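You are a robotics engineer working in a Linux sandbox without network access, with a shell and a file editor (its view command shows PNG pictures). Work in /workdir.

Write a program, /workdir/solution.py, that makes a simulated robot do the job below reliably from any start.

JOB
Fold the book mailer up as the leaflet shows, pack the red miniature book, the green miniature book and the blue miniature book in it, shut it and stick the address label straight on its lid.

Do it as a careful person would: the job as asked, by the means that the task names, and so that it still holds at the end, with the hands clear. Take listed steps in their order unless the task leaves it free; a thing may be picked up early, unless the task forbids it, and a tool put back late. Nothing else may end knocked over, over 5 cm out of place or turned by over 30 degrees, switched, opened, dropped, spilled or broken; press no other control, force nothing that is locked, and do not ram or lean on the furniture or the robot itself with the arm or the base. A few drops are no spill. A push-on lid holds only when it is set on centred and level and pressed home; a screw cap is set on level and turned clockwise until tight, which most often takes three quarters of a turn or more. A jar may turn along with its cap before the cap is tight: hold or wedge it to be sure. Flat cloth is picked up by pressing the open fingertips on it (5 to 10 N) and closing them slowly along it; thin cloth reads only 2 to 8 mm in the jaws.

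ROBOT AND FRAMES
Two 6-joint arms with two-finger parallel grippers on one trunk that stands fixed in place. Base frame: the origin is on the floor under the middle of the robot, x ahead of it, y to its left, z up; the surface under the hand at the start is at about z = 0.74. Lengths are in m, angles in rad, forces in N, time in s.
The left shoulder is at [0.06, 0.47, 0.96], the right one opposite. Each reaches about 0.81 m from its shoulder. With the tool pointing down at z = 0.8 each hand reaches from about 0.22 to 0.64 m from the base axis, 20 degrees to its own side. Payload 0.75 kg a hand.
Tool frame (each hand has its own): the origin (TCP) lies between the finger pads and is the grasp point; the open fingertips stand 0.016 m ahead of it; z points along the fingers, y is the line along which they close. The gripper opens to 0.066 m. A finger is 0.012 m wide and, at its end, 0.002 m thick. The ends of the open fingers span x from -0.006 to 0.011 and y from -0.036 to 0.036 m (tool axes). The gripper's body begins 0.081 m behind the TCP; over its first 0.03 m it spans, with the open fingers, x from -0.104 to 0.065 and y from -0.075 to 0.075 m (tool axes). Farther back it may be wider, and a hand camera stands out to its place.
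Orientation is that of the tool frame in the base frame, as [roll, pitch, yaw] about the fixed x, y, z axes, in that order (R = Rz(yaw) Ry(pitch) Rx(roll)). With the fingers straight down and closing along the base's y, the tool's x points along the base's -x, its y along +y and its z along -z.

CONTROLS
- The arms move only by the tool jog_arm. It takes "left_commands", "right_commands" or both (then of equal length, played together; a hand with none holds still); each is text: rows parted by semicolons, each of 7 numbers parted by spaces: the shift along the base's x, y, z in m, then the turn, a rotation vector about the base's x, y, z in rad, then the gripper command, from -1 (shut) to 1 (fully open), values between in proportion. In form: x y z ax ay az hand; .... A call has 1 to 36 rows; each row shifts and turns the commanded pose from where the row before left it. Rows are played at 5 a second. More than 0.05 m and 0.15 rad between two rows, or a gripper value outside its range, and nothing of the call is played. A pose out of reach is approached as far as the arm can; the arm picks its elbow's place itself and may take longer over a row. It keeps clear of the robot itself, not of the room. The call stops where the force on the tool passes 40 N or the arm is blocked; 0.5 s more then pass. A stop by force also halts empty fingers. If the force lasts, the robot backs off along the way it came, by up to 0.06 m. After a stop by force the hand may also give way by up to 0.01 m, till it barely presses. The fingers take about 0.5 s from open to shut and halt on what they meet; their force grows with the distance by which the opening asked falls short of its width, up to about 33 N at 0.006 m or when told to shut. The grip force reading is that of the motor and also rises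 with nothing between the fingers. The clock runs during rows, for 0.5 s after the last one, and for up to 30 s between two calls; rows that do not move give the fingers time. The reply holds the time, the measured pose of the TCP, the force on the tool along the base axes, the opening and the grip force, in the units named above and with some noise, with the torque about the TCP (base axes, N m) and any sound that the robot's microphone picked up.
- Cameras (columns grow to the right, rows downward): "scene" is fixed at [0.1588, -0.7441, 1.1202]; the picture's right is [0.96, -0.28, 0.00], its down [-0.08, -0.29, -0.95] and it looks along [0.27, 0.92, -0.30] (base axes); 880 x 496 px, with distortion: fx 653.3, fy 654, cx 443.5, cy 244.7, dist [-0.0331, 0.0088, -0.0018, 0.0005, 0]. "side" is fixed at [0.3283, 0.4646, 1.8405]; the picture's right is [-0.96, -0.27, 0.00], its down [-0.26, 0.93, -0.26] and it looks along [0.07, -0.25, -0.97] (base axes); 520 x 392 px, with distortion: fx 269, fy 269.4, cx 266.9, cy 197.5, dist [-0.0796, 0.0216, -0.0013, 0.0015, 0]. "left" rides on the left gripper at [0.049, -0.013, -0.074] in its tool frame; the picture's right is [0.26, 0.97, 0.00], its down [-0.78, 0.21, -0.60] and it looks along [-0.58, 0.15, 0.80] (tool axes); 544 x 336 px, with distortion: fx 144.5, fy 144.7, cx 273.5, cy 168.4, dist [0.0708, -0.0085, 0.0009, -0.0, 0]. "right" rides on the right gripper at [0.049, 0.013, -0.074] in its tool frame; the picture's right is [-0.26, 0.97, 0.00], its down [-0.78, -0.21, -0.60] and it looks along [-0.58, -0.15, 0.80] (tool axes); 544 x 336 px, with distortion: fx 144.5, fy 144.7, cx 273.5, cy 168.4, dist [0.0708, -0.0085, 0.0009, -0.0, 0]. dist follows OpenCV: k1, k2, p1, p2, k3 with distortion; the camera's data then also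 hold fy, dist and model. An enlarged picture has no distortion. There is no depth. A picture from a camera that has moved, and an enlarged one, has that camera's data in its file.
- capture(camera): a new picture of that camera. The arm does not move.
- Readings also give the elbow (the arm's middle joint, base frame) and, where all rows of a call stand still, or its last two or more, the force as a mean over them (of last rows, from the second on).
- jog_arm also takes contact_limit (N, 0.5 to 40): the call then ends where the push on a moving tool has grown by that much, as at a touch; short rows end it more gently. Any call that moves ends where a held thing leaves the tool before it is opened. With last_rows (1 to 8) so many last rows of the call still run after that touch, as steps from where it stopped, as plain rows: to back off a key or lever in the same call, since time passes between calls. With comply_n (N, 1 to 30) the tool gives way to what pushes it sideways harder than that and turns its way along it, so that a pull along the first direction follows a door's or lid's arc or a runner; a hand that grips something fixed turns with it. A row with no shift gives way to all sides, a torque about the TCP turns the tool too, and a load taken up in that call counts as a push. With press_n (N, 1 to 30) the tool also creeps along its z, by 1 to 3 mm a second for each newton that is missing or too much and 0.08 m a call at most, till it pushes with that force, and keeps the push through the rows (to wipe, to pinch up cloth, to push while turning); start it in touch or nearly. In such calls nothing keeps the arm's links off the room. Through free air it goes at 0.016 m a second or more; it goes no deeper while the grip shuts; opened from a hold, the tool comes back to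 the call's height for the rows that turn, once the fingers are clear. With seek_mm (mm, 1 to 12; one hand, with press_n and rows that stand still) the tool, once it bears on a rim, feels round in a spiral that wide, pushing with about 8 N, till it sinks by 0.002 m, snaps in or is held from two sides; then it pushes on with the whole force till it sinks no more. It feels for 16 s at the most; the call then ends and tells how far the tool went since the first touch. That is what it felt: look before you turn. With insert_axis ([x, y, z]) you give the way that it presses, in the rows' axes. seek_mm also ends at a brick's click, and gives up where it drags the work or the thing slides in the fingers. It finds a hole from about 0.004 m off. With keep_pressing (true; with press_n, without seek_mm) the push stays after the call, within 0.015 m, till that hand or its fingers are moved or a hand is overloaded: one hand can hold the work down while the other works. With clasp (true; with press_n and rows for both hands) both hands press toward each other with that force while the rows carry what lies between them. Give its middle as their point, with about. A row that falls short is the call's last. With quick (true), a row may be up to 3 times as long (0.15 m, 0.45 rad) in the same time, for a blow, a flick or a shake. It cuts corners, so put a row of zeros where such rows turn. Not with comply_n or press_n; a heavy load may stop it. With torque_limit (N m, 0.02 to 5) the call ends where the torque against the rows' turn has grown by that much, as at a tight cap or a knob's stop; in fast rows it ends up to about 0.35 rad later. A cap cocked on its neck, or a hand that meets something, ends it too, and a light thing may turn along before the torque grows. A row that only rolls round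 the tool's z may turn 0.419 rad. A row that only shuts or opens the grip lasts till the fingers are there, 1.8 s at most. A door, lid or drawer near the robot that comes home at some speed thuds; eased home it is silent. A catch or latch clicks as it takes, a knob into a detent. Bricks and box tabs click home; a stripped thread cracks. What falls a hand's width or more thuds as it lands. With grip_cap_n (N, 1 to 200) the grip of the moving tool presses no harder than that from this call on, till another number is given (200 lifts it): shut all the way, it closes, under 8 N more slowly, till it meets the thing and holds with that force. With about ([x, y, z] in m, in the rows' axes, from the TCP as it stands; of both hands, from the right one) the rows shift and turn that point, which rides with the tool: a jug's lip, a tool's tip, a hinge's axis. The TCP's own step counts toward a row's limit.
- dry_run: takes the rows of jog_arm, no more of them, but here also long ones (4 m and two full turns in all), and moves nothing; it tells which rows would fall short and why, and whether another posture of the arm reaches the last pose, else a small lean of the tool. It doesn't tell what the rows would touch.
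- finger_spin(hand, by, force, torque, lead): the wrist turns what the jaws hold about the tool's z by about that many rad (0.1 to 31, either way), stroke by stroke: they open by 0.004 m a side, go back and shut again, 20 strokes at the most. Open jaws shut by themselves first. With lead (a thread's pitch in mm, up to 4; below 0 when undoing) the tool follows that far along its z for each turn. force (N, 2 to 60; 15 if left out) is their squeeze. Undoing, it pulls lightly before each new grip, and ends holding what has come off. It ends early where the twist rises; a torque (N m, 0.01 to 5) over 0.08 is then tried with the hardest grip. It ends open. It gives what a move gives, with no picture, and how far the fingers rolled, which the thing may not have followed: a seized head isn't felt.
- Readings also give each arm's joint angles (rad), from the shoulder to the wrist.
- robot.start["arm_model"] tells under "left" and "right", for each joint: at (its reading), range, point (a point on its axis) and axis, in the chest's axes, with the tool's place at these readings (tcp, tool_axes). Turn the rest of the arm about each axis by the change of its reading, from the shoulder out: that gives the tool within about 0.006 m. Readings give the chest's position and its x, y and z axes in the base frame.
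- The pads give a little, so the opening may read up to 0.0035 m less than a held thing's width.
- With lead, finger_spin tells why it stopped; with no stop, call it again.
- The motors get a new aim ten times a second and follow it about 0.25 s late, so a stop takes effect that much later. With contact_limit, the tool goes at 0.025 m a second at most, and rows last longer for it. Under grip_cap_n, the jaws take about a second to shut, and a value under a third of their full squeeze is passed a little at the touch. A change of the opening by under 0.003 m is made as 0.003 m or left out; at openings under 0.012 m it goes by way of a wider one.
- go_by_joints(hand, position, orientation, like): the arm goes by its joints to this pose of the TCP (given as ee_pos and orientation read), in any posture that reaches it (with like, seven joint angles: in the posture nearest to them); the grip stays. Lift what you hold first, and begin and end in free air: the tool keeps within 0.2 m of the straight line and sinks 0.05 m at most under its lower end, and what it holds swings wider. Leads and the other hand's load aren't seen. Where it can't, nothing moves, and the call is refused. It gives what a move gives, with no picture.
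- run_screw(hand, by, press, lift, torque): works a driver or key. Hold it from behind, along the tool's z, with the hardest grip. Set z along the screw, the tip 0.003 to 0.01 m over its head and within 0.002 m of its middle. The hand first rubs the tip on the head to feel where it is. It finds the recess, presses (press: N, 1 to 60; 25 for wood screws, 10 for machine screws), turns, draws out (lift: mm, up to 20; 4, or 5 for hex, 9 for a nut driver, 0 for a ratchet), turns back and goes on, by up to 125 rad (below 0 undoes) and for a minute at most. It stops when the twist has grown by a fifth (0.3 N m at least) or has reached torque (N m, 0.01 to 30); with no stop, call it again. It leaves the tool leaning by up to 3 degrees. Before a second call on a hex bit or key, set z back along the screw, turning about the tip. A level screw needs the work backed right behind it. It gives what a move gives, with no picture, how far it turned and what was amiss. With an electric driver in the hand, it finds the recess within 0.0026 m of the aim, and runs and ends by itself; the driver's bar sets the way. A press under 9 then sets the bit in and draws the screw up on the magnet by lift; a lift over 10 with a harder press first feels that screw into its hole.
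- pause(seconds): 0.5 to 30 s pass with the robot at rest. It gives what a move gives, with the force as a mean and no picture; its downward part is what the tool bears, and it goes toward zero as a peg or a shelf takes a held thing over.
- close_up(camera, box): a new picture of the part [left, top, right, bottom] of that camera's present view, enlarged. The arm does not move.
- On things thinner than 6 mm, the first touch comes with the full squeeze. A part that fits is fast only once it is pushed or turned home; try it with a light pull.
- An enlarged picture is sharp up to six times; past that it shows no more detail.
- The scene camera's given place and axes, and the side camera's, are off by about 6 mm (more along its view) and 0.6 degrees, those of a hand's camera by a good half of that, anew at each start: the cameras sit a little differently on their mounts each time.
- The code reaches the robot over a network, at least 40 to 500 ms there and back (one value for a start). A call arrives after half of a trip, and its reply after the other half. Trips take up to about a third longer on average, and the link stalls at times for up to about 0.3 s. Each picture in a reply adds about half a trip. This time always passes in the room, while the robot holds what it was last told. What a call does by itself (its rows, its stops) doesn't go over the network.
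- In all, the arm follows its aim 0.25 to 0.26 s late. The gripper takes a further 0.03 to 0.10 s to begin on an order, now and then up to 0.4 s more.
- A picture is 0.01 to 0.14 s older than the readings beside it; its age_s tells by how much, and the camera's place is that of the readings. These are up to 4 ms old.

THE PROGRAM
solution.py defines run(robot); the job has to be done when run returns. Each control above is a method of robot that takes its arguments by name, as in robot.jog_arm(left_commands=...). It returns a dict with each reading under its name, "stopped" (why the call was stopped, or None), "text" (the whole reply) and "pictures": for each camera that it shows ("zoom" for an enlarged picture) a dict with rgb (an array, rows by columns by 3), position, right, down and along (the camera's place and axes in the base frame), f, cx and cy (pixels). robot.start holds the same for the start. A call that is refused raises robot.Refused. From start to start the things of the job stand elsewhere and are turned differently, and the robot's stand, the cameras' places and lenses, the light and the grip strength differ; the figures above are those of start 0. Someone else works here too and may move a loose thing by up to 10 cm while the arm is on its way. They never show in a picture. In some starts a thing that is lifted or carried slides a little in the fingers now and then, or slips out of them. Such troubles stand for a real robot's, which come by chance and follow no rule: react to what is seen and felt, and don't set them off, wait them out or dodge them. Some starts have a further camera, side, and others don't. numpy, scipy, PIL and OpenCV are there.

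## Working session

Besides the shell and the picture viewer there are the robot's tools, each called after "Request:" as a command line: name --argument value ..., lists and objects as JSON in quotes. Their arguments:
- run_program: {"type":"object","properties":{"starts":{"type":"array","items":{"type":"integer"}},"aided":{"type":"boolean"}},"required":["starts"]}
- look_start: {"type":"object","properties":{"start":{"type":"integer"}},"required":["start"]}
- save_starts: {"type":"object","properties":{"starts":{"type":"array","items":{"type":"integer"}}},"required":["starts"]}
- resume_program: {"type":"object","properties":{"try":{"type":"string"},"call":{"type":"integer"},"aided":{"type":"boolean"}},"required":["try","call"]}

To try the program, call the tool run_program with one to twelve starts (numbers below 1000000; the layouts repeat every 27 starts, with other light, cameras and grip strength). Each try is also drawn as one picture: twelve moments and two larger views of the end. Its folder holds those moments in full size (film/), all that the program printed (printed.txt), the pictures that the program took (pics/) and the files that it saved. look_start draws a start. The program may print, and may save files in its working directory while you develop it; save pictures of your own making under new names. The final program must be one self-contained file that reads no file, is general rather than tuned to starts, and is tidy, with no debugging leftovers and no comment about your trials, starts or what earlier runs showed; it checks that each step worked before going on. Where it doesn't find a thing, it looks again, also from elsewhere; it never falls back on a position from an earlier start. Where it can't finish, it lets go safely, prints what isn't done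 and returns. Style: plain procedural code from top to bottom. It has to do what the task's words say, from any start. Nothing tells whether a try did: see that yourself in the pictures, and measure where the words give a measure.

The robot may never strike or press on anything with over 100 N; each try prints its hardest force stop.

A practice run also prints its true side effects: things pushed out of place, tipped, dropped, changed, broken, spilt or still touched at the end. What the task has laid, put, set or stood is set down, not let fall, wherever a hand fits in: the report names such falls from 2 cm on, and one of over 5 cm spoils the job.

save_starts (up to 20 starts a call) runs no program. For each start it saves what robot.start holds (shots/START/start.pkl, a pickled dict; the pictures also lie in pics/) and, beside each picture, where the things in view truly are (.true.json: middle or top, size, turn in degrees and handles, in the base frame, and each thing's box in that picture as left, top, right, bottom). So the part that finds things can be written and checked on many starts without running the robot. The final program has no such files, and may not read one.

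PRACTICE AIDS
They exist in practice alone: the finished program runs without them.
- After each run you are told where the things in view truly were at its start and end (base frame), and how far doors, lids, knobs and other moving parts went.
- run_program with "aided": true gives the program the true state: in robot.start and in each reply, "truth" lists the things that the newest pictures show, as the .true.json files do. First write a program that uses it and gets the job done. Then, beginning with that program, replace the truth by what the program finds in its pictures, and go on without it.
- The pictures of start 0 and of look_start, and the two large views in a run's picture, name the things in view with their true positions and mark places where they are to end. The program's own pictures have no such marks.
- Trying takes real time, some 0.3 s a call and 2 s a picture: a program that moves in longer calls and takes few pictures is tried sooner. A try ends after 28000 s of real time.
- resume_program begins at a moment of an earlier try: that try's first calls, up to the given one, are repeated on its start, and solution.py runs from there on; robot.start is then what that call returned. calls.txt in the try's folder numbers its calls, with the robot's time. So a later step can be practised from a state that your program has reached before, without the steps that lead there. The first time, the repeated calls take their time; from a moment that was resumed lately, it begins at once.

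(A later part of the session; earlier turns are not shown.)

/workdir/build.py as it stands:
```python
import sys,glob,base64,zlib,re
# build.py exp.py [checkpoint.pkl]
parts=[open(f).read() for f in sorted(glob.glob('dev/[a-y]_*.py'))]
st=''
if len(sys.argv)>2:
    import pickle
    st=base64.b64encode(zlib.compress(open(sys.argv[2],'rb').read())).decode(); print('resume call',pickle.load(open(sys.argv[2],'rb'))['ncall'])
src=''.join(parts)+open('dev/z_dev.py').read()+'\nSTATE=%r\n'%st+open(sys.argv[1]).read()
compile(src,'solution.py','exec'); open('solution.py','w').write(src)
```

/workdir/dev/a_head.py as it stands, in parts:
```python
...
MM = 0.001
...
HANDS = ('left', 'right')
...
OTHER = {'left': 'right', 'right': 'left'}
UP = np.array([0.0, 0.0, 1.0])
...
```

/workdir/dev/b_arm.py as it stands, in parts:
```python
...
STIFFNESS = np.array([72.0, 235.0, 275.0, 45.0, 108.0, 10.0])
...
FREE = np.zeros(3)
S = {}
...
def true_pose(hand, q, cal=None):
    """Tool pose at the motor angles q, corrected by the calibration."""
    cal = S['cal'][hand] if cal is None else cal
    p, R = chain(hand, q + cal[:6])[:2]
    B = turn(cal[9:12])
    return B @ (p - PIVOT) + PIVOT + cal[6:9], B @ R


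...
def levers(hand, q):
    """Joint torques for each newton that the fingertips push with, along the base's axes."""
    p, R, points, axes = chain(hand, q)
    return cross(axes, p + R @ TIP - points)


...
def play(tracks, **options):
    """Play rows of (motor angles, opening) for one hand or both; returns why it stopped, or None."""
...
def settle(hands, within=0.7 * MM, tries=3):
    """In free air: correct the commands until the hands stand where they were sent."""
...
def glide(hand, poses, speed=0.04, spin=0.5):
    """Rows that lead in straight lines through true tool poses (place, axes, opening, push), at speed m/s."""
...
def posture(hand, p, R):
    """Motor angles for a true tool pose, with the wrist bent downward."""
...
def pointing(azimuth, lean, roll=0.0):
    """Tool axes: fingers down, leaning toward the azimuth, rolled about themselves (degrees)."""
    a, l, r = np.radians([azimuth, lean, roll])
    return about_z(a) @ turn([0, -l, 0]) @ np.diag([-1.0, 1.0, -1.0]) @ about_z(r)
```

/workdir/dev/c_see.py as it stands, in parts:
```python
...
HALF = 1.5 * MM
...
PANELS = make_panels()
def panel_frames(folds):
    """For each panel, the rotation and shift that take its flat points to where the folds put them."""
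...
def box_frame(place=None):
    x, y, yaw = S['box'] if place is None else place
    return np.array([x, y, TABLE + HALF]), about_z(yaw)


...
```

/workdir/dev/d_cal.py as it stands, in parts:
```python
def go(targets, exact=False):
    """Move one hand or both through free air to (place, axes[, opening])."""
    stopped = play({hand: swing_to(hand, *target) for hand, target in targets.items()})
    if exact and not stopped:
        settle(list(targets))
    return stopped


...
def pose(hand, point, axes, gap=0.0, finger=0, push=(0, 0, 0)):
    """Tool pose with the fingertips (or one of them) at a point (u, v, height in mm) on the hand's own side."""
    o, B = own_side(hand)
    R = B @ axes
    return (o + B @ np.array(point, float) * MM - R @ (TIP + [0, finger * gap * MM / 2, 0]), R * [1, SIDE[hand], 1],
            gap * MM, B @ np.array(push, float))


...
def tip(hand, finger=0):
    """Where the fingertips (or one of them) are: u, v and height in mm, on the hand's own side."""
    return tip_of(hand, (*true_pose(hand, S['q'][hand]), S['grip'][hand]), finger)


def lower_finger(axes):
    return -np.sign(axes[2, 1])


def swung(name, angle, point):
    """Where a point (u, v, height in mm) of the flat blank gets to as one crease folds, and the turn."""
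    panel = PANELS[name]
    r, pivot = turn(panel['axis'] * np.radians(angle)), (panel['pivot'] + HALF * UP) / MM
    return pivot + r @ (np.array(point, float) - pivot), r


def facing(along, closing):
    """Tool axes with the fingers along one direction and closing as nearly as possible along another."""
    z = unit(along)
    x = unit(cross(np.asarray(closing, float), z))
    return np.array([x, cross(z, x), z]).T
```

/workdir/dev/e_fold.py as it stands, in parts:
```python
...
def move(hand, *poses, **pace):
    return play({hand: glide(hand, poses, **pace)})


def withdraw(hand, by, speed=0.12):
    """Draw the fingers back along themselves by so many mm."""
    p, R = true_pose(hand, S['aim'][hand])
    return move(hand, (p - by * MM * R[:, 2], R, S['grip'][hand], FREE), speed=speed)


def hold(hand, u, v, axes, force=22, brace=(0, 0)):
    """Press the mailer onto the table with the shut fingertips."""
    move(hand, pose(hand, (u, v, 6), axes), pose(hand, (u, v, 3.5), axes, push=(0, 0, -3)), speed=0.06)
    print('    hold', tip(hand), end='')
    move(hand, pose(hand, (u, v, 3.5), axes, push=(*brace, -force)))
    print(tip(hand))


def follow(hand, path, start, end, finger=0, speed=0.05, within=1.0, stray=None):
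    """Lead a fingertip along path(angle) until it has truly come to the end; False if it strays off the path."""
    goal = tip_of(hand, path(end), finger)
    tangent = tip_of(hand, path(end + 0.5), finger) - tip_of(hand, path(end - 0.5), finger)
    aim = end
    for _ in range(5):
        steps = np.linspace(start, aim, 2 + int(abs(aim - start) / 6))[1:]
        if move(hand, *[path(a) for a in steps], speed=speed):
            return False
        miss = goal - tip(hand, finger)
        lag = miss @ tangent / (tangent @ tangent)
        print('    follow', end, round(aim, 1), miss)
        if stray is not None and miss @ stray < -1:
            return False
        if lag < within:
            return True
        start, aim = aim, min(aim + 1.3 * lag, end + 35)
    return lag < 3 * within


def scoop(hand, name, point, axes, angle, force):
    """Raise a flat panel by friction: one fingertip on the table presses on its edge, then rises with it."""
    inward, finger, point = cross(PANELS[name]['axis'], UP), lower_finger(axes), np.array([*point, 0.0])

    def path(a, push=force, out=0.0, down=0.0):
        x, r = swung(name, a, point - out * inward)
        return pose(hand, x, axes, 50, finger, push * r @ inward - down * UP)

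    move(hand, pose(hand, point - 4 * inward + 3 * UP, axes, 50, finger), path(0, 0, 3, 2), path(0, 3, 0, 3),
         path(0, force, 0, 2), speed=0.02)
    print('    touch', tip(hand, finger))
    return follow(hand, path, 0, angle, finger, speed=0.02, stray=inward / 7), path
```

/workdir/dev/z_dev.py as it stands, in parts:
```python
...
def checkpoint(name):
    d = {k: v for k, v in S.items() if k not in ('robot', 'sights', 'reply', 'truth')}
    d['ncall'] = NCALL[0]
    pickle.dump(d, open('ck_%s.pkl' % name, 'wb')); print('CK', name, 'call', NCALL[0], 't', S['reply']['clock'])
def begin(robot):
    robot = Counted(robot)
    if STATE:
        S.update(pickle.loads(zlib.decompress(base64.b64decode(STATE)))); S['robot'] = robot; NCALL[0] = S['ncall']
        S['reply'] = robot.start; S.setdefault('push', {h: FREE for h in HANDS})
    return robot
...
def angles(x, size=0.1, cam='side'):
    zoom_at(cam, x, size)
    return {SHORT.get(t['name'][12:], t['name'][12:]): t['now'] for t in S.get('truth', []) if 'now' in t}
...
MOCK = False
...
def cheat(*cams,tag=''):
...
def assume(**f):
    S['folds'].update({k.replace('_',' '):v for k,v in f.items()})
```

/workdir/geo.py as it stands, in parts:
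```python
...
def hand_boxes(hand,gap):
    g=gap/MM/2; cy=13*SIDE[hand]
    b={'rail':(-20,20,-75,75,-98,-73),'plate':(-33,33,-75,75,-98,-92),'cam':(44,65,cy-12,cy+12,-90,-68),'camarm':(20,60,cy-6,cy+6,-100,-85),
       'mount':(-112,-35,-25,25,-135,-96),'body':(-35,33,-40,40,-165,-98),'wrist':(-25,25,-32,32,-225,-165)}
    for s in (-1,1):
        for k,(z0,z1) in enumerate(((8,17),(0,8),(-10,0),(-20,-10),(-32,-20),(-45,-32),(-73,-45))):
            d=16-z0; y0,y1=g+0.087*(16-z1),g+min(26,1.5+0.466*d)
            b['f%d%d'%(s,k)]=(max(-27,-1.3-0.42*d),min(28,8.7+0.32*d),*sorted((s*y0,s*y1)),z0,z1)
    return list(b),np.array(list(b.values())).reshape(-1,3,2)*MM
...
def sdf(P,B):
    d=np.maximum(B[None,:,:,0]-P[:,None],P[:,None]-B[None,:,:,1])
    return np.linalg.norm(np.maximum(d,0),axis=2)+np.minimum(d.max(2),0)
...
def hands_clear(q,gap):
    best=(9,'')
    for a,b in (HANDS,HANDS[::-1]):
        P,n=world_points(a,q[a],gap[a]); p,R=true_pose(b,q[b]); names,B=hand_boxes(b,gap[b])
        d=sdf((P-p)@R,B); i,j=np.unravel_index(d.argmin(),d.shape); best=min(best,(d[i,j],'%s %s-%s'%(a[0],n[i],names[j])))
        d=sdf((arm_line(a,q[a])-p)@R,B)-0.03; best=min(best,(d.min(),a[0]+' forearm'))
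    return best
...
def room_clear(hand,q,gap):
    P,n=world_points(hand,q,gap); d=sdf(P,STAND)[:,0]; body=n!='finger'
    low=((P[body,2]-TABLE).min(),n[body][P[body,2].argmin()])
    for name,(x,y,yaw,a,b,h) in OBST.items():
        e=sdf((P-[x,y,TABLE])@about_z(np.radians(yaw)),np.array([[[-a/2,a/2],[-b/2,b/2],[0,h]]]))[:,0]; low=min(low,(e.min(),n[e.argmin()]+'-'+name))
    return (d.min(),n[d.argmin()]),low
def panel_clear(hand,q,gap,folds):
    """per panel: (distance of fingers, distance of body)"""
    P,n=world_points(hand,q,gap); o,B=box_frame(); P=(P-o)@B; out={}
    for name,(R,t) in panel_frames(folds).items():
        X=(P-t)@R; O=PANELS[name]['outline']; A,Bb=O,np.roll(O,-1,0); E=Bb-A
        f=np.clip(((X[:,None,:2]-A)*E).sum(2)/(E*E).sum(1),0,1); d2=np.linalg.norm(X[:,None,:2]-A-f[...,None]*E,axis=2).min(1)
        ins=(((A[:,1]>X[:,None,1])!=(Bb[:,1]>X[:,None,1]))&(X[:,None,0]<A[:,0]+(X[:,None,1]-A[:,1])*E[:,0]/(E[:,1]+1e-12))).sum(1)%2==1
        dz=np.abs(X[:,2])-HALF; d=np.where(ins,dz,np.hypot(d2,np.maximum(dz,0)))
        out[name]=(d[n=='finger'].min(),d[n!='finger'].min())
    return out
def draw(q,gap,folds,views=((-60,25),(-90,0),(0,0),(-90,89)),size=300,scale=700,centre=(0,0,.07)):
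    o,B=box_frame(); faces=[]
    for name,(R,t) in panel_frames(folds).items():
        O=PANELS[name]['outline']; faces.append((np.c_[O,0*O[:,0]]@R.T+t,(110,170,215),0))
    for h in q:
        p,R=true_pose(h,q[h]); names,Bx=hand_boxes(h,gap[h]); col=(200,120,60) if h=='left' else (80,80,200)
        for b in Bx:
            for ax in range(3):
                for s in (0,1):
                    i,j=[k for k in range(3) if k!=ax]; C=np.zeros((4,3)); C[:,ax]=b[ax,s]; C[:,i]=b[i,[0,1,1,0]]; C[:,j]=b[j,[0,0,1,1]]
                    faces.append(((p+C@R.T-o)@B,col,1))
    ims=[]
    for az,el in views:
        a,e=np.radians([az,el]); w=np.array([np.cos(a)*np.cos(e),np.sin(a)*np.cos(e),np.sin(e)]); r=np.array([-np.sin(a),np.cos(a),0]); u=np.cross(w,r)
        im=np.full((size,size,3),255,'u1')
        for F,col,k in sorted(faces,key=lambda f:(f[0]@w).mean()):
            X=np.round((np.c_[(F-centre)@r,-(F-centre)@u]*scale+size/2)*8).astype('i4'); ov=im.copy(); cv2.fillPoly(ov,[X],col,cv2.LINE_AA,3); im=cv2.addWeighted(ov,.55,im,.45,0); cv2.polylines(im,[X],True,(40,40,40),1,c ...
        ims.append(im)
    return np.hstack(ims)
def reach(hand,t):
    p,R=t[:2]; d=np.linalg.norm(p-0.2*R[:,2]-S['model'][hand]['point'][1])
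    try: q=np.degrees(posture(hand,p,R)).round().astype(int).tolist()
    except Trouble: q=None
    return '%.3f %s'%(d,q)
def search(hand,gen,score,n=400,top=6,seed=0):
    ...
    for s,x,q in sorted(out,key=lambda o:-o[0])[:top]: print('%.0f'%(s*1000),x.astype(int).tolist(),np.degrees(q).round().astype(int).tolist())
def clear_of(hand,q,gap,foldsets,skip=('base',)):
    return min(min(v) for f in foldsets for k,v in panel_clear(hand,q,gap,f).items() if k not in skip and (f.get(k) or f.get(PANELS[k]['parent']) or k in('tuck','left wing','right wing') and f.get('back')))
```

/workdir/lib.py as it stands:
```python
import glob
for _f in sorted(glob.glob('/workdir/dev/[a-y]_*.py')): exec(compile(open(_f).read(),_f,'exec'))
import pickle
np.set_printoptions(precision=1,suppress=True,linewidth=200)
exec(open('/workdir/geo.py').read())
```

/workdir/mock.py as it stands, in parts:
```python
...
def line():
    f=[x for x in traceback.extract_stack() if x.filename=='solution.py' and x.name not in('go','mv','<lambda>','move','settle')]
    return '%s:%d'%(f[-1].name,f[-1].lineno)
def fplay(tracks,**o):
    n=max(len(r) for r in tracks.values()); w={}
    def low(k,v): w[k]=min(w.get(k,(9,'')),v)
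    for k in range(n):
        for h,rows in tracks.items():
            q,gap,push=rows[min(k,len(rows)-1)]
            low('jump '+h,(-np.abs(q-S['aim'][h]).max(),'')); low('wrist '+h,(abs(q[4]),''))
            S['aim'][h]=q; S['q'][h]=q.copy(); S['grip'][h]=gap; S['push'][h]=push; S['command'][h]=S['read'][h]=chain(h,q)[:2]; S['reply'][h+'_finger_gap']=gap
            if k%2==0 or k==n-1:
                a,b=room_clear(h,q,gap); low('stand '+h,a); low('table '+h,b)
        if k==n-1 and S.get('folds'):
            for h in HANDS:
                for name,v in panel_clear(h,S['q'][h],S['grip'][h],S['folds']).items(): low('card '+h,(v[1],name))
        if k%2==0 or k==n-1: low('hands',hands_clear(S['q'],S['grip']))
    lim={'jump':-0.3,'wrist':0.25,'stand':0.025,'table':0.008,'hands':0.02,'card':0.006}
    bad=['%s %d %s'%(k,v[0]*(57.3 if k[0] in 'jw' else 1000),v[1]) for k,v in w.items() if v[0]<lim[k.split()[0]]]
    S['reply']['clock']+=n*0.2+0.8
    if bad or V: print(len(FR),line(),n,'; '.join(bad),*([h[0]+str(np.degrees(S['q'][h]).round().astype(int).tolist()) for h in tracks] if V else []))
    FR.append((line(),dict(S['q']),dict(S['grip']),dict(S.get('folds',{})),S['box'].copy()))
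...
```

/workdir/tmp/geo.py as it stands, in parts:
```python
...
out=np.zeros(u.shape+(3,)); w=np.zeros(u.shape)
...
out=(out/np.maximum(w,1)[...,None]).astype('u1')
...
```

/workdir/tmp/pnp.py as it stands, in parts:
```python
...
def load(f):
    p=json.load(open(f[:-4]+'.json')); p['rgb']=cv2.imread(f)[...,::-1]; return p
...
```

View /workdir/tmp/a.png

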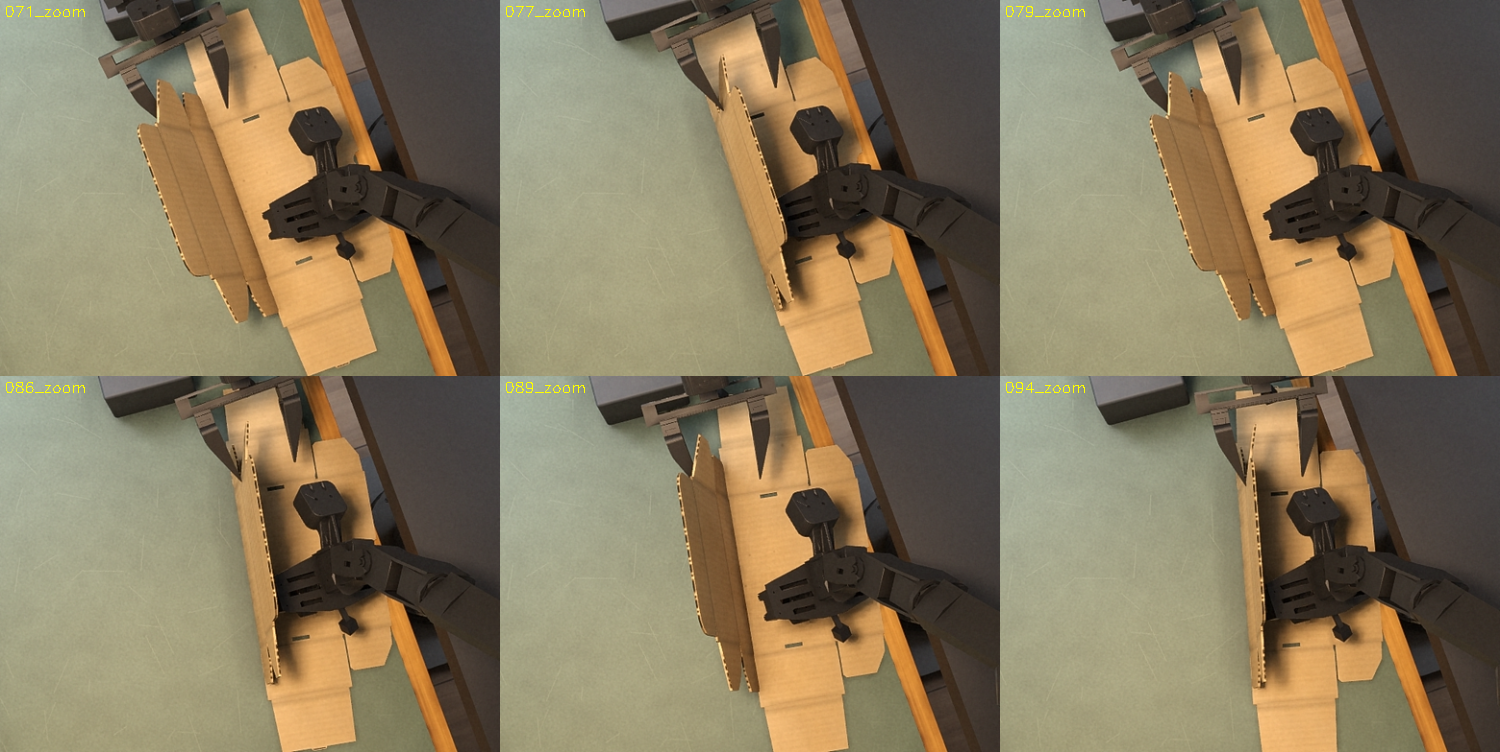

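```bash
cd /workdir
python3 - <<'E'
s=open('geo.py').read()
i=s.index('def panel_clear'); j=s.index('def draw')
s=s[:i]+'''def _grid(O):
    x,y=np.meshgrid(np.arange(O[:,0].min(),O[:,0].max(),.007),np.arange(O[:,1].min(),O[:,1].max(),.007)); P=np.c_[x.ravel(),y.ravel()]
    P=P[[cv2.pointPolygonTest((O/MM).astype('f4'),tuple(p/MM),False)>0 for p in P]]
    E=[a+(b-a)*f for a,b in zip(O,np.roll(O,-1,0)) for f in np.arange(0,1,.005/np.linalg.norm(b-a))]
    P=np.r_[P,E]; return np.c_[P,0*P[:,0]]
GRID={k:_grid(p['outline']) for k,p in PANELS.items()}
def panel_clear(hand,q,gap,folds,only=None):
    """per panel: (distance of fingers, distance of body)"""
    p,Q=true_pose(hand,q); names,Bx=hand_boxes(hand,gap); fin=np.array([n[0]=='f' for n in names]); o,B=box_frame(); out={}
    for name,(R,t) in panel_frames(folds).items():
        if only is not None and name not in only: continue
        d=sdf(((GRID[name]@R.T+t)@B.T+o-p)@Q,Bx).min(0)-HALF; out[name]=(d[fin].min(),d[~fin].min())
    return out
def raised(f): return [k for k,(R,t) in panel_frames(f).items() if R[2,2]<0.999 or abs(t[2])>1e-4]
'''+s[j:]
i=s.index('def clear_of')
s=s[:i]+'''def clear_of(hand,q,gap,foldsets,skip=()):
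    return min(min(v) for f in foldsets for k,v in panel_clear(hand,q,gap,f,raised(f)).items() if k not in skip)
def versus(hand,q,gap,others):
    return min(hands_clear({hand:q,OTHER[hand]:posture(OTHER[hand],*t[:2])},{hand:gap,OTHER[hand]:t[2]})[0] for t in others)
'''
s=s.replace("'rail':(-20,20,-75,75,-98,-73),'plate':(-33,33,-75,75,-98,-92)","'rail':(-20,20,-77,77,-98,-73),'plate':(-33,33,-77,77,-98,-92)")
open('geo.py','w').write(s)
E
cat > tmp/s1.py <<'E'
exec(open('lib.py').read())
S.update(pickle.load(open('runs/008_start15/ck_cal.pkl','rb')))
S['box']=np.array([.395,.04,np.radians(-90)])
for h in HANDS:
  def gen(u,v,az,lean,roll): return pose(h,(u,v,4),pointing(az,lean,roll))
  gen.range=[(-30,40),(-32,0),(70,180),(10,45),(-120,120)]
  F=[dict(back=108,lid=7)]
  search(h,gen,lambda q,g:min(clear_of(h,q,0,F),0.04-abs(q[3])*0.005),n=300,top=3)
  gen.range=[(0,70),(-20,40),(110,200),(10,45),(-120,120)]
  F=[dict(back=88,front=108)]
  search(h,gen,lambda q,g:min(clear_of(h,q,0,F),0.04-abs(q[3])*0.005),n=400,top=4)
E
time python3 tmp/s1.py
```

```text
28 [-30, -22, 95, 45, -49] [70, 48, 87, -64, 42, 70]
28 [-30, -30, 85, 42, -63] [71, 51, 80, -53, 51, 53]
28 [-30, -22, 97, 45, -52] [70, 48, 89, -66, 41, 67]
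-2 [46, 17, 127, 13, -120] [49, 40, 91, -3, 34, -100]
-2 [59, 15, 147, 20, -107] [45, 36, 101, 11, 21, -123]
-2 [66, 7, 151, 18, -120] [45, 35, 102, 13, 24, -141]
-3 [50, 12, 139, 14, -120] [48, 39, 94, 2, 31, -117]
24 [-30, -15, 97, 44, -120] [72, 62, 59, -53, 53, -25]
24 [-30, -15, 95, 44, -120] [72, 63, 57, -53, 55, -25]
24 [-26, -15, 92, 44, -120] [72, 64, 55, -52, 58, -24]
-1 [25, 31, 122, 22, -116] [56, 52, 68, -14, 41, -85]
-1 [4, 34, 117, 23, -120] [58, 57, 59, -17, 46, -81]
-1 [17, 24, 121, 18, -116] [57, 55, 61, -11, 49, -86]
-1 [8, 33, 115, 24, -120] [58, 56, 62, -19, 45, -77]
real	0m19.303s
user	0m18.008s
sys	0m0.533s
```

```bash
cd /workdir && cat > tmp/s1.py <<'E'
exec(open('lib.py').read())
S.update(pickle.load(open('runs/008_start15/ck_cal.pkl','rb')))
S['box']=np.array([.395,.04,np.radians(-90)])
import sys
h=sys.argv[1]
def gen(u,v,az,lean,roll): return pose(h,(u,v,4),pointing(az,lean,roll))
F=[dict(back=88,front=108)]
for r in ((-180,-60),(-60,60),(60,180)):
  gen.range=[(70,97),(-20,30),(140,200),(20,46),r]
  search(h,gen,lambda q,g:min(clear_of(h,q,0,F),0.04-abs(q[3])*0.005),n=400,top=2)
E
(python3 tmp/s1.py left > tmp/l.txt & python3 tmp/s1.py right > tmp/r.txt; wait); cat tmp/l.txt tmp/r.txt
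```

```text
13 [84, 20, 170, 46, -97] [30, 38, 114, 101, 31, 127]
12 [87, 19, 170, 46, -95] [30, 38, 115, 101, 31, 129]
12 [97, 18, 165, 46, 1] [30, 36, 118, 109, 29, -139]
12 [95, 19, 165, 46, -1] [30, 36, 117, 108, 29, -140]
14 [97, 15, 169, 44, 180] [29, 37, 116, 100, 30, 45]
12 [96, 18, 166, 45, 180] [30, 37, 117, 106, 29, 41]
13 [85, 19, 171, 46, -93] [39, 43, 101, 93, 29, 140]
12 [87, 19, 169, 44, -92] [40, 42, 101, 91, 26, 145]
12 [97, 16, 169, 46, 3] [39, 42, 103, 96, 28, -126]
12 [97, 16, 166, 46, 0] [40, 41, 104, 101, 26, -132]
11 [94, 3, 180, 46, 93] [37, 44, 99, 83, 36, -33]
11 [91, 4, 180, 46, 91] [37, 44, 99, 82, 36, -34]
```

```bash
cd /workdir && cat > tmp/s1.py <<'E'
exec(open('lib.py').read())
S.update(pickle.load(open('runs/008_start15/ck_cal.pkl','rb')))
S['box']=np.array([.40,.04,np.radians(-90)])
import sys
h=sys.argv[1]; w=OTHER[h]
for roll in (90,-90):
  W=[]
  for a,lean,gap,r in ((0,12,30,114.5),(30,12,30,114.5),(15,25,50,105),(45,35,40,105),(75,40,20,105)):
    A=pointing(90,lean,roll); x,_=swung('front',a,(25,-r,0)); t=pose(w,x,A,gap,lower_finger(A)); W.append(t)
    try: q=posture(w,*t[:2]); print(roll,reach(w,t),[round(x[0]*1000) for x in room_clear(w,q,t[2])])
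    except Trouble: print(roll,'x'); W.pop()
  def gen(u,v,az,lean,roll): return pose(h,(u,v,4),pointing(az,lean,roll))
  F=[dict(back=88,front=75)]
  gen.range=[(-15,10),(-30,20),(150,200),(20,46),(-180,180)]
  Q=[(posture(w,*t[:2]),t[2]) for t in W]
  search(h,gen,lambda q,g:min(clear_of(h,q,0,F),0.04-abs(q[3])*0.005,*[hands_clear({h:q,w:a},{h:0,w:b})[0] for a,b in Q[1::3]]),n=300,top=3)
E
(python3 tmp/s1.py left > tmp/l.txt & python3 tmp/s1.py right > tmp/r.txt; wait); cat tmp/l.txt tmp/r.txt
```

```text
90 0.520 [67, 49, 73, -14, 55, 163] [32, 75]
90 0.523 [67, 46, 72, -13, 59, 161] [47, 107]
90 x
90 0.502 [73, 44, 79, -43, 55, -173] [29, 79]
90 0.502 [73, 44, 79, -49, 55, -169] [39, 79]
4 [8, -20, 164, 20, 171] [49, 39, 94, 19, 27, 137]
3 [6, -18, 163, 20, 163] [49, 40, 94, 18, 27, 131]
3 [7, -18, 162, 20, 171] [49, 39, 94, 18, 26, 140]
-90 0.526 [68, 50, 71, -14, 57, -17] [32, 75]
-90 0.530 [67, 47, 69, -13, 60, -18] [47, 107]
-90 0.516 [71, 48, 74, -30, 54, -4] [31, 73]
-90 0.509 [73, 45, 77, -43, 56, 6] [29, 79]
-90 0.509 [73, 46, 77, -49, 56, 10] [39, 79]
8 [9, -22, 181, 40, -97] [41, 40, 103, 78, 28, 152]
6 [8, -22, 182, 40, -102] [41, 40, 103, 76, 28, 147]
5 [9, -24, 184, 39, -105] [41, 40, 102, 73, 29, 146]
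90 0.446 [64, 37, 98, -14, 39, 170] [32, 75]
90 0.451 [63, 33, 97, -13, 44, 167] [47, 107]
90 0.435 [67, 34, 101, -35, 39, -171] [31, 73]
90 0.426 [71, 32, 103, -49, 42, -158] [29, 79]
90 0.426 [71, 33, 103, -56, 44, -153] [39, 79]
7 [6, -19, 157, 22, 156] [55, 49, 74, 7, 36, 137]
7 [6, -14, 154, 23, 156] [55, 49, 75, 6, 34, 141]
7 [5, -12, 152, 24, 159] [56, 49, 76, 5, 32, 147]
-90 0.453 [64, 37, 96, -14, 40, -10] [32, 75]
-90 0.457 [64, 34, 95, -13, 45, -12] [47, 107]
-90 0.441 [68, 35, 99, -34, 40, 8] [31, 73]
-90 0.432 [71, 33, 101, -48, 43, 21] [29, 79]
-90 0.432 [71, 33, 101, -55, 44, 26] [39, 79]
1 [-7, -1, 163, 24, -111] [54, 53, 68, 12, 38, -140]
1 [-11, -1, 163, 28, -112] [54, 52, 72, 17, 32, -146]
1 [-10, -3, 165, 27, -115] [54, 52, 71, 17, 34, -151]
```

```bash
cd /workdir && cat exp/e6.py | head -40
```

```text
def relocate():
    out=[]
    for h in HANDS:
        s=sight_blank(look(h),S['box'],3); p,R=camera_pose(s['pic']); B=R@s['R'].T; o=p-B@s['p']
        out.append([o[0],o[1],np.arctan2(B[1,0],B[0,0])]); print(h,s['used'],o*1000,np.degrees(turn_of(B)))
    S['box']=np.mean(out,0)
def run(robot):
    robot=begin(robot)
    P=lambda h,w,F=0: at(SIDE[h]*90,0,w,90+90*SIDE[h],30,push=(0,0,-F))
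    go({h:P(h,20)[:3] for h in HANDS},True)
    play({h:glide(h,[P(h,5),P(h,4,4)]) for h in HANDS})
    S['box']=np.array([0.385,0.05,-np.pi/2])
    play({h:glide(h,[P(h,4,4),P(h,4,4),P(h,4,4)]) for h in HANDS}); print([tip(h) for h in HANDS])
    play({h:glide(h,[P(h,10),P(h,90)],0.1) for h in HANDS})
    relocate(); print(truth()); checkpoint('drag')
    L=lambda v,w,*F: at(-65,v,w,90,8,90,64,True,F)
    go({'right':at(90,20,30,180,35),'left':L(-120,15,0,0,0)[:3]})
    mv('right',at(90,20,5,180,35),at(90,20,4.5,180,35,push=(0,0,-16)))
    f=-np.sign(true_pose('left',S['q']['left'])[1][2,1])
    def arc(a,N,m=0,r=63):
        c,s=np.cos(np.radians(a)),np.sin(np.radians(a))
        return L(-51.5-r*c-1.5*s,1.5+r*s-1.5*c-m,0,N*c,-N*s)
    now=0
    for top in (25,40,55,70,90,105,120):
        if now<8:
            mv('left',L(-119,15,0,0,0),speed=0.1); settle(['left'])
            if mv('left',L(-119,3,0,0,0),L(-119,0,0,0,0),L(-114.5,0,0,6,0),L(-114.5,0,0,6,0),L(-114.5,0,0,5,0),speed=0.02): return
            print('in',tip('left',f))
            mv('left',*[arc(a,5) for a in np.linspace(0,top,int(top/12)+1)[1:]],speed=0.1)
        else:
            mv('left',arc(now,0,-10,75),arc(now-3,0,6,70),speed=0.1)
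            mv('left',*[arc(a,2*(a<60),6) for a in np.linspace(now,top,int((top-now)/12)+2)],speed=0.06)
        a=angles([0,-60,20],0.15); t=tip('left',f); F=felt('left')
        mv('left',*([arc(top,0,0,80)] if top<60 else [arc(a,0,6,70) for a in np.linspace(top,top-45,4)]),L(-120,80,0,0,0),speed=0.1)
        b=angles([0,-60,20],0.15); now=b['F']
        print(top,t,F,a.get('F'),'->',now,truth())
    robot.pause(seconds=10); print(angles([0,-60,20],0.15)['F'])
```

```bash
cd /workdir && cat >> dev/e_fold.py <<'E'


def unload(*hands, rise=18):
    """Take the push off the fingertips, then lift them straight up."""
    rows = {}
    for hand in hands:
        p, R = true_pose(hand, S['aim'][hand])
        p = np.r_[true_pose(hand, S['q'][hand])[0][:2], p[2]]
        gap = S['grip'][hand]
        rows[hand] = glide(hand, [(p, R, gap, FREE), (p + 4 * MM * UP, R, gap, FREE), (p + rise * MM * UP, R, gap, FREE)], 0.1)
    play(rows)


def slide(target, u=135):
    """Slide the open mailer over the table with a fingertip on either side flap."""
    start, axes = S['box'].copy(), pointing(160, 15)

    def fingers(part, height, force):
        S['box'] = start + part * (target - start)
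        return {hand: pose(hand, (u, 0, height), axes, push=(0, 0, -force)) for hand in HANDS}

    def together(*stages, speed=0.04):
        play({hand: glide(hand, [stage[hand] for stage in stages], speed) for hand in HANDS})

    go({hand: t[:3] for hand, t in fingers(0, 20, 0).items()}, True)
    together(fingers(0, 5, 0), fingers(0, 3.5, 6))
    far = np.linalg.norm(target[:2] - start[:2]) + u * MM * abs(target[2] - start[2])
    together(*[fingers(f, 3.5, 6) for f in np.linspace(0, 1 + 6 * MM / max(far, 0.02), 2 + int(far / 0.007))[1:]])
    S['box'] = target.copy()
    print('    slid', [tip(hand) for hand in HANDS])
    unload(*HANDS, rise=30)


def raise_back(hand):
    """Get a finger under the lid by its wing and swing lid and back wall up."""
    holder = OTHER[hand]
    on_lid, on_base = pointing(140, 20, 20), pointing(130, 22, -40)
    upright, flat = pointing(172, 14, 90), pointing(180, 55, 90)
    finger = lower_finger(upright)
    go({holder: pose(holder, (75, 170, 20), on_lid)[:3], hand: pose(hand, (153, 174, 12), upright, 50, finger)[:3]}, True)
    hold(holder, 75, 170, on_lid, brace=(-3, 0))
    cheat(hand, tag='held')
    ok, path = scoop(hand, 'right wing', (146, 174), upright, 23, 9)
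    move(hand, path(12, 4), path(8, 0, 8), speed=0.03)
    unload(holder)

    def under(u, height):
        return pose(hand, (u, 180, height), flat, 66, finger)

    go({hand: under(154, 12)[:3], holder: pose(holder, (20, -10, 20), on_base)[:3]}, True)
    hold(holder, 20, -10, on_base)
    cheat(hand, tag='held')
    move(hand, under(151, 4), under(148, 2), under(136, 2), speed=0.02)
    move(hand, under(86, 3))

    def arc(a, u=86):
        x, r = swung('back', a, (u, 180, 0))
        return pose(hand, x, facing(pointing(180, 55 + 15 * min(1, a / 45))[:, 2], -finger * r[:, 2]), 66, finger)

    assume(back=70)
    move(hand, *[arc(a) for a in np.linspace(5, 76, 10)], speed=0.08)
    cheat(tag='up')
    assume(back=50)
    move(hand, arc(60), arc(45), speed=0.08)
    withdraw(hand, 75)
    unload(holder, rise=40)


def raise_front(hand):
    """Lift the front wall's edge by friction, then reach under it and fold it up halfway."""
    holder, on_base, upright = OTHER[hand], pointing(170, 30, 0), pointing(90, 12, -90)
    finger = lower_finger(upright)
    go({holder: pose(holder, (-15, 25, 20), on_base)[:3], hand: pose(hand, (25, -121, 12), upright, 50, finger)[:3]}, True)
    hold(holder, -15, 25, on_base, force=26, brace=(0, -4))
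    cheat(hand, tag='held')
    ok, path = scoop(hand, 'front', (25, -114.3), upright, 28, 14)
    cheat(tag=ok)
    move(hand, path(18, 5), path(12, 0, 7), speed=0.03)
    cheat(tag='rest')

    def arc(a):
        x, r = swung('front', a, (25, -104, 0))
        return pose(hand, x, pointing(90, 20 + 0.3 * a, -90), 50, finger)

    move(hand, pose(hand, (25, -118, 3), pointing(90, 20, -90), 50, finger), arc(4), speed=0.03)
    assume(front=60)
    follow(hand, arc, 4, 56, finger)
    cheat(hand, tag='second')
    move(hand, arc(30))
    assume(front=45)
    cheat(tag='rest')
    move(hand, pose(hand, (25, -115, 75), pointing(90, 20, -90), 50, finger), speed=0.08)
    unload(holder, rise=60)
E
cat > exp/e14.py <<'E'
def run(robot):
    robot=begin(robot); S['folds']={}
    raise_back('right'); cheat('left','right',tag='back'); checkpoint('back')
    slide(np.array([0.40,0.04,-np.pi/2])); cheat('left','right',tag='slid'); checkpoint('slid')
    raise_front('right'); cheat('left','right',tag='front'); checkpoint('front')
E
python3 build.py exp/e14.py runs/008_start15/ck_cal.pkl && python3 mock.py -q
```

```text
resume call 21
20 raise_front:747 8 hands -4 l plate-rail
21 hold:637 3 hands -4 l plate-rail
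22 hold:639 4 hands -2 l plate-rail
23 scoop:671 7 hands -4 l plate-rail
24 follow:650 10 hands -6 l plate-f-16
25 raise_front:752 4 hands -6 l rail-f-15
26 raise_front:759 5 hands -1 l plate-rail
27 follow:650 9 hands -5 l plate-f-14
28 raise_front:763 3 hands -2 l plate-f-14
29 raise_front:766 3 hands 1 l plate-f-15
30 unload:685 9 hands 3 l rail-f-15
time 65.6
```

```bash
cd /workdir && cat > tmp/s1.py <<'E'
exec(open('lib.py').read())
S.update(pickle.load(open('runs/008_start15/ck_cal.pkl','rb')))
S['box']=np.array([.40,.04,np.radians(-90)])
import sys
h=sys.argv[1]; w=OTHER[h]
for roll in (-90,):
  W=[]
  for a,lean,gap,r in ((0,12,36,114.5),(30,12,36,114.5),(60,40,36,104)):
    A=pointing(90,lean,roll); x,_=swung('front',a,(25,-r,0)); t=pose(w,x,A,gap,lower_finger(A)); W.append(t)
  def gen(u,v,az,lean,roll): return pose(h,(u,v,4),pointing(az,lean,roll))
  F=[dict(back=55,front=60)]
  Q=[(posture(w,*t[:2]),t[2]) for t in W]
  for r in ((-180,-60),(-60,60),(60,180)):
    gen.range=[(-25,-5),(-10,35),(150,240),(10,46),r]
    search(h,gen,lambda q,g:min(clear_of(h,q,0,F),0.04-abs(q[3])*0.005,*[hands_clear({h:q,w:a},{h:0,w:b})[0] for a,b in Q[1:]]),n=200,top=2)
E
(python3 tmp/s1.py left > tmp/l.txt & python3 tmp/s1.py right > tmp/r.txt; wait); cat tmp/l.txt tmp/r.txt
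```

```text
18 [-7, -10, 191, 27, -180] [44, 45, 86, 38, 37, 101]
18 [-8, -9, 193, 25, -180] [44, 45, 84, 34, 40, 103]
8 [-20, 21, 180, 21, 53] [46, 49, 74, 23, 41, -1]
7 [-22, 20, 179, 19, 54] [46, 50, 72, 20, 43, 5]
18 [-12, 7, 175, 24, 154] [46, 44, 85, 29, 32, 99]
16 [-14, 9, 176, 21, 151] [46, 46, 81, 23, 36, 100]
16 [-6, -8, 186, 29, -177] [50, 54, 67, 31, 43, 114]
15 [-8, -6, 187, 26, -180] [50, 56, 63, 26, 47, 116]
12 [-6, 9, 174, 38, 3] [49, 52, 75, 47, 30, -71]
11 [-7, 9, 177, 38, -4] [48, 53, 73, 47, 32, -81]
19 [-11, 19, 166, 27, 145] [51, 55, 64, 18, 38, 106]
19 [-12, 16, 171, 27, 151] [51, 56, 63, 21, 40, 105]
```

```bash
cd /workdir && python3 - <<'E'
s=open('dev/e_fold.py').read()
i=s.index('def raise_front'); a,b=s[:i],s[i:]
b=b.replace("pointing(170, 30, 0)","pointing(173, 26, 152)").replace("-15, 25","-12, 12").replace(", 50, finger",", 36, finger")
a=a.replace("axes, 50, finger","axes, 36, finger").replace("upright, 50, finger","upright, 36, finger")
open('dev/e_fold.py','w').write(a+b)
E
python3 build.py exp/e14.py runs/008_start15/ck_cal.pkl && python3 mock.py -q
```

```text
resume call 21
20 raise_front:747 22 hands 11 r rail-cam
23 scoop:671 7 hands 18 r plate-body
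26 raise_front:759 5 stand right 21 plate
time 68.59999999999998
```

Request:
resume_program --try "008_start15" --call 21 --aided true

```text
start 15: the program ran to its end; ended at 129 s after 65 calls; force stops 1, the hardest at 40 N; side effects: none; picture: runs/027_start15/film.png
truly, at the start (base frame, m): book mailer middle [0.338, 0.037, 0.741], turned -91.0 degrees; miniature book middle [0.586, 0.341, 0.76], turned 4.0 degrees; book mailer inside top [0.342, 0.036, 0.743], turned -91.0 degrees; miniature book middle [0.572, 0.448, 0.76], turned 7.0 degrees; miniature book middle [0.559, 0.555, 0.76], turned 10.0 degrees; address label middle [0.358, -0.263, 0.815], turned -94.0 degrees; book mailer back wall middle [0.422, 0.036, 0.741], turned to -0.0 degrees (shut 90.0, open 0.0); book mailer right outer wall middle [0.337, -0.098, 0.741], turned to -0.0 degrees (shut 90.0, open 0.0); book mailer front wall middle [0.256, 0.037, 0.741], turned to 0.0 degrees (shut 90.0, open 0.0); book mailer right back ear middle [0.419, -0.087, 0.741], turned to 0.0 degrees (shut 90.0, open 0.0); book mailer right front ear middle [0.256, -0.085, 0.741], turned to -0.0 degrees (shut 90.0, open 0.0); book mailer right wall top middle [0.337, -0.133, 0.741], turned to -0.0 degrees (shut 90.0, open 0.0); book mailer lid middle [0.503, 0.035, 0.741], turned to -0.0 degrees (shut 90.0, open 0.0); book mailer right inner wall middle [0.336, -0.167, 0.741], turned to -0.0 degrees (shut 90.0, open 0.0); book mailer right lid wing middle [0.502, -0.08, 0.741], turned to 0.0 degrees (shut 90.0, open 0.0); book mailer left outer wall middle [0.34, 0.172, 0.741], turned to -0.0 degrees (shut 90.0, open 0.0)
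truly, at the end (base frame, m): book mailer middle [0.401, 0.039, 0.741], turned -91.0 degrees; miniature book middle [0.586, 0.341, 0.76], turned 4.0 degrees; book mailer inside top [0.405, 0.039, 0.743], turned -91.0 degrees; miniature book middle [0.572, 0.448, 0.76], turned 7.0 degrees; miniature book middle [0.559, 0.555, 0.76], turned 10.0 degrees; address label middle [0.358, -0.263, 0.815], turned -94.0 degrees; book mailer front wall middle [0.319, 0.041, 0.742], turned to 0.0 degrees (shut 90.0, open 0.0); book mailer back wall middle [0.481, 0.037, 0.756], turned to 26.8 degrees (shut 90.0, open 0.0); book mailer lid middle [0.554, 0.036, 0.792], turned to -0.1 degrees (shut 90.0, open 0.0); book mailer right front ear middle [0.317, -0.082, 0.742], turned to 0.0 degrees (shut 90.0, open 0.0); book mailer right back ear middle [0.477, -0.085, 0.755], turned to 0.0 degrees (shut 90.0, open 0.0); book mailer right lid wing middle [0.549, -0.079, 0.796], turned to 9.3 degrees (shut 90.0, open 0.0); book mailer left front ear middle [0.322, 0.163, 0.742], turned to 0.0 degrees (shut 90.0, open 0.0); book mailer tuck flap middle [0.623, 0.034, 0.827], turned to 0.1 degrees (shut 90.0, open 0.0); book mailer left back ear middle [0.482, 0.16, 0.755], turned to 0.1 degrees (shut 90.0, open 0.0); book mailer right outer wall middle [0.398, -0.096, 0.742], turned to 0.1 degrees (shut 90.0, open 0.0)
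truly, parts that move: book mailer back wall turns from 90 (shut) to 0 (open) degrees: -0 at the start, -0 to 69 on the way, 26.8 at the end; book mailer right outer wall turns from 90 (shut) to 0 (open) degrees: -0 at the start, -0 to 0.1 on the way, 0.1 at the end; book mailer front wall turns from 90 (shut) to 0 (open) degrees: 0 at the start, 0 to 0.3 on the way, 0 at the end; book mailer right back ear turns from 90 (shut) to 0 (open) degrees: 0 at the start, 0 to 0 on the way, 0 at the end; book mailer right front ear turns from 90 (shut) to 0 (open) degrees: -0 at the start, -0 to -0 on the way, 0 at the end; book mailer right wall top turns from 90 (shut) to 0 (open) degrees: -0 at the start, -0 to 0.2 on the way, 0.2 at the end; book mailer lid turns from 90 (shut) to 0 (open) degrees: -0 at the start, -0.2 to 8.1 on the way, -0.1 at the end; book mailer right inner wall turns from 90 (shut) to 0 (open) degrees: -0 at the start, -0 to -0 on the way, -0 at the end
    hold [ 72.8 171.8   4.5][ 72.4 171.8   3.7]
  held  | [338.3  36.8 -90.6]
    touch [143.2 171.8  -0.4]
    follow 23 23 [0.8 2.5 7. ]
    follow 23 31.7 [2.9 2.4 0.7]
    hold [ 21.4 -10.3   4.2][ 20.6 -10.    3.9]
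  held RW=5.9 | [340.3  34.1 -90.6]
  up B=69.0 L=8.1 RW=9.9 | [340.3  34.  -90.7]
  back B=27.6 L=0.4 RW=9.4 | [340.5  34.  -90.6]
CK back call 52 t 79.8
    slid [array([132. ,  -0.8,   3.5]), array([131.7,   1. ,   2.4])]
  slid B=27.6 LT=0.3 L=0.4 RW=9.4 | [397.2  37.  -91. ]
CK slid call 62 t 94.5
    hold [-12.6  10.9   5.2][-12.9  11.    4.3]
  held B=26.6 LT=0.3 RW=9.4 | [397.1  36.9 -91.1]
    touch [  27.6 -112.4   -1.3]
stopped: right hand out of reach, approached as far as the arm can: row 1 (row 1: the arm would meet the other arm; short by 0.005 m and 0.0 rad)
  False B=26.6 LT=0.3 RW=9.4 | [397.2  36.8 -91. ]
stopped: right hand out of reach, approached as far as the arm can: row 1 (row 1: the arm would meet the other arm; short by 0.031 m and 0.052 rad)
  rest B=26.6 F=0.3 LT=0.3 RW=9.4 | [397.3  36.9 -91.1]
stopped: stopped in row 3 (left hand): the force on the tool passed its limit at 40 N (the readings are from after the stop); the commanded pose is now the measured one
    follow 56 56 [ 6.7 -7.8 -7.4]
  second B=26.8 LT=0.3 RW=9.4 | [401.3  39.  -91.2]
  rest B=26.8 LT=0.3 RW=9.4 | [401.3  39.  -91.2]
  front B=26.8 LT=0.3 RW=9.3 | [401.2  39.  -91.2]
CK front call 86 t 127.0
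```

```bash
cd /workdir
python3 - <<'E'
s=open('mock.py').read()
s=s.replace("low('hands',hands_clear(S['q'],S['grip']))","low('hands',min(hands_clear(S['q'],S['grip']),hands_clear({h:S['q'][h]+levers(h,S['q'][h])@S['push'][h]/STIFFNESS for h in HANDS},S['grip'])))")
open('mock.py','w').write(s)
s=open('dev/e_fold.py').read()
s=s.replace("        print('    follow', end, round(aim, 1), miss)\n","").replace("    print('    hold', tip(hand), end='')\n","").replace("    print(tip(hand))\n","").replace("    print('    touch', tip(hand, finger))\n","")
open('dev/e_fold.py','w').write(s)
E
cat > exp/e15.py <<'E'
def run(robot):
    robot=begin(robot); S['folds']={}
    hand,holder='left','right'
    on_lid,upright=pointing(140,20,20),pointing(180,14,90); finger=lower_finger(upright)
    go({holder: pose(holder, (75, 170, 20), on_lid)[:3], hand: pose(hand, (153, 174, 12), upright, 36, finger)[:3]}, True)
    hold(holder, 75, 170, on_lid, brace=(-3, 0))
    ok, path = scoop(hand, 'right wing', (146, 174), upright, 30, 9); a=angles((-120,174,20))['Lw']
    move(hand, path(18, 4), path(12, 0, 8), speed=0.03); print(a,'->',angles((-120,174,20))['Lw'])
    def arc(a):
        x,r=swung('right wing',a,(139,174,0)); return pose(hand,x,pointing(180,35,90),40,finger)
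    move(hand,pose(hand,(152,174,3),pointing(180,30,90),40,finger),arc(4))
    last=4
    for top in (35,55,75,95,115,135,155):
        follow(hand,arc,last,top,finger); a=angles((-120,174,20))['Lw']; last=max(4,top-62)
        move(hand,*[arc(x) for x in np.linspace(top,last,5)],speed=0.1); b=angles((-120,174,20))['Lw']
        if top in (95,155): robot.pause(seconds=15); print('  later',angles((-120,174,20))['Lw'])
        print('wing',top,a,'->',b)
    move(hand,pose(hand,(150,174,90),upright,40,finger),speed=0.1); unload(holder,rise=60)
    H=pointing(150,22,0)
    go({holder: pose(holder, (60, -25, 20), H)[:3], hand: pose(hand, (241, -25, 70), upright, 36, finger)[:3]}, True)
    move(hand,pose(hand, (241, -25, 12), upright, 36, finger),speed=0.1); settle([hand])
    hold(holder,60,-25,H); cheat(tag='held')
    get=lambda:[angles((-150,0,40)).get(k) for k in ('Lo',)]+[[t['now'] for t in S['truth'] if t['name'][12:] in ('left wall top','left inner wall')] if not MOCK else 0]
    ok, path = scoop(hand, 'right outer', (234.2, -25), upright, 22, 5); a=get()
    move(hand, path(12, 2), path(5, 0, 8), speed=0.03); print(ok,a,'->',get())
    def arc(a):
        x,r=swung('right outer',a,(220,-25,0)); return pose(hand,x,pointing(180,20+min(a,90)*0.3,90),66,finger)
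    move(hand,pose(hand,(240,-25,3),pointing(180,20,90),66,finger),arc(2))
    last=2
    for top in (35,55,75,95,115):
        follow(hand,arc,last,top,finger,speed=0.1); a=get(); last=max(2,top-62)
        move(hand,*[arc(x) for x in np.linspace(top,top-25,4)],*[pose(hand,swung('right outer',x,(245,-25,0))[0],pointing(180,25,90),30,finger) for x in [last]],speed=0.1); print('flap',top,a,'->',get())
E
python3 build.py exp/e15.py runs/008_start15/ck_cal.pkl && python3 mock.py -q
```

```text
resume call 21
39 follow:648 16 hands 1 r mount-f-10
40 run:885 9 hands 1 r mount-f-10
time 100.39999999999998
```

```bash
cd /workdir && sed -i 's/H=pointing(150,22,0)/H=pointing(150,22,-70)/; s/(60, -25, 20)/(60, -10, 20)/; s/holder,60,-25,H/holder,60,-10,H/' exp/e15.py; python3 build.py exp/e15.py runs/008_start15/ck_cal.pkl && python3 mock.py -q;  sed -i 's/H=pointing(150,22,-70)/H=pointing(150,22,90)/' exp/e15.py; python3 build.py exp/e15.py runs/008_start15/ck_cal.pkl && python3 mock.py -q
```

```text
resume call 21
time 101.6
resume call 21
time 100.6
```

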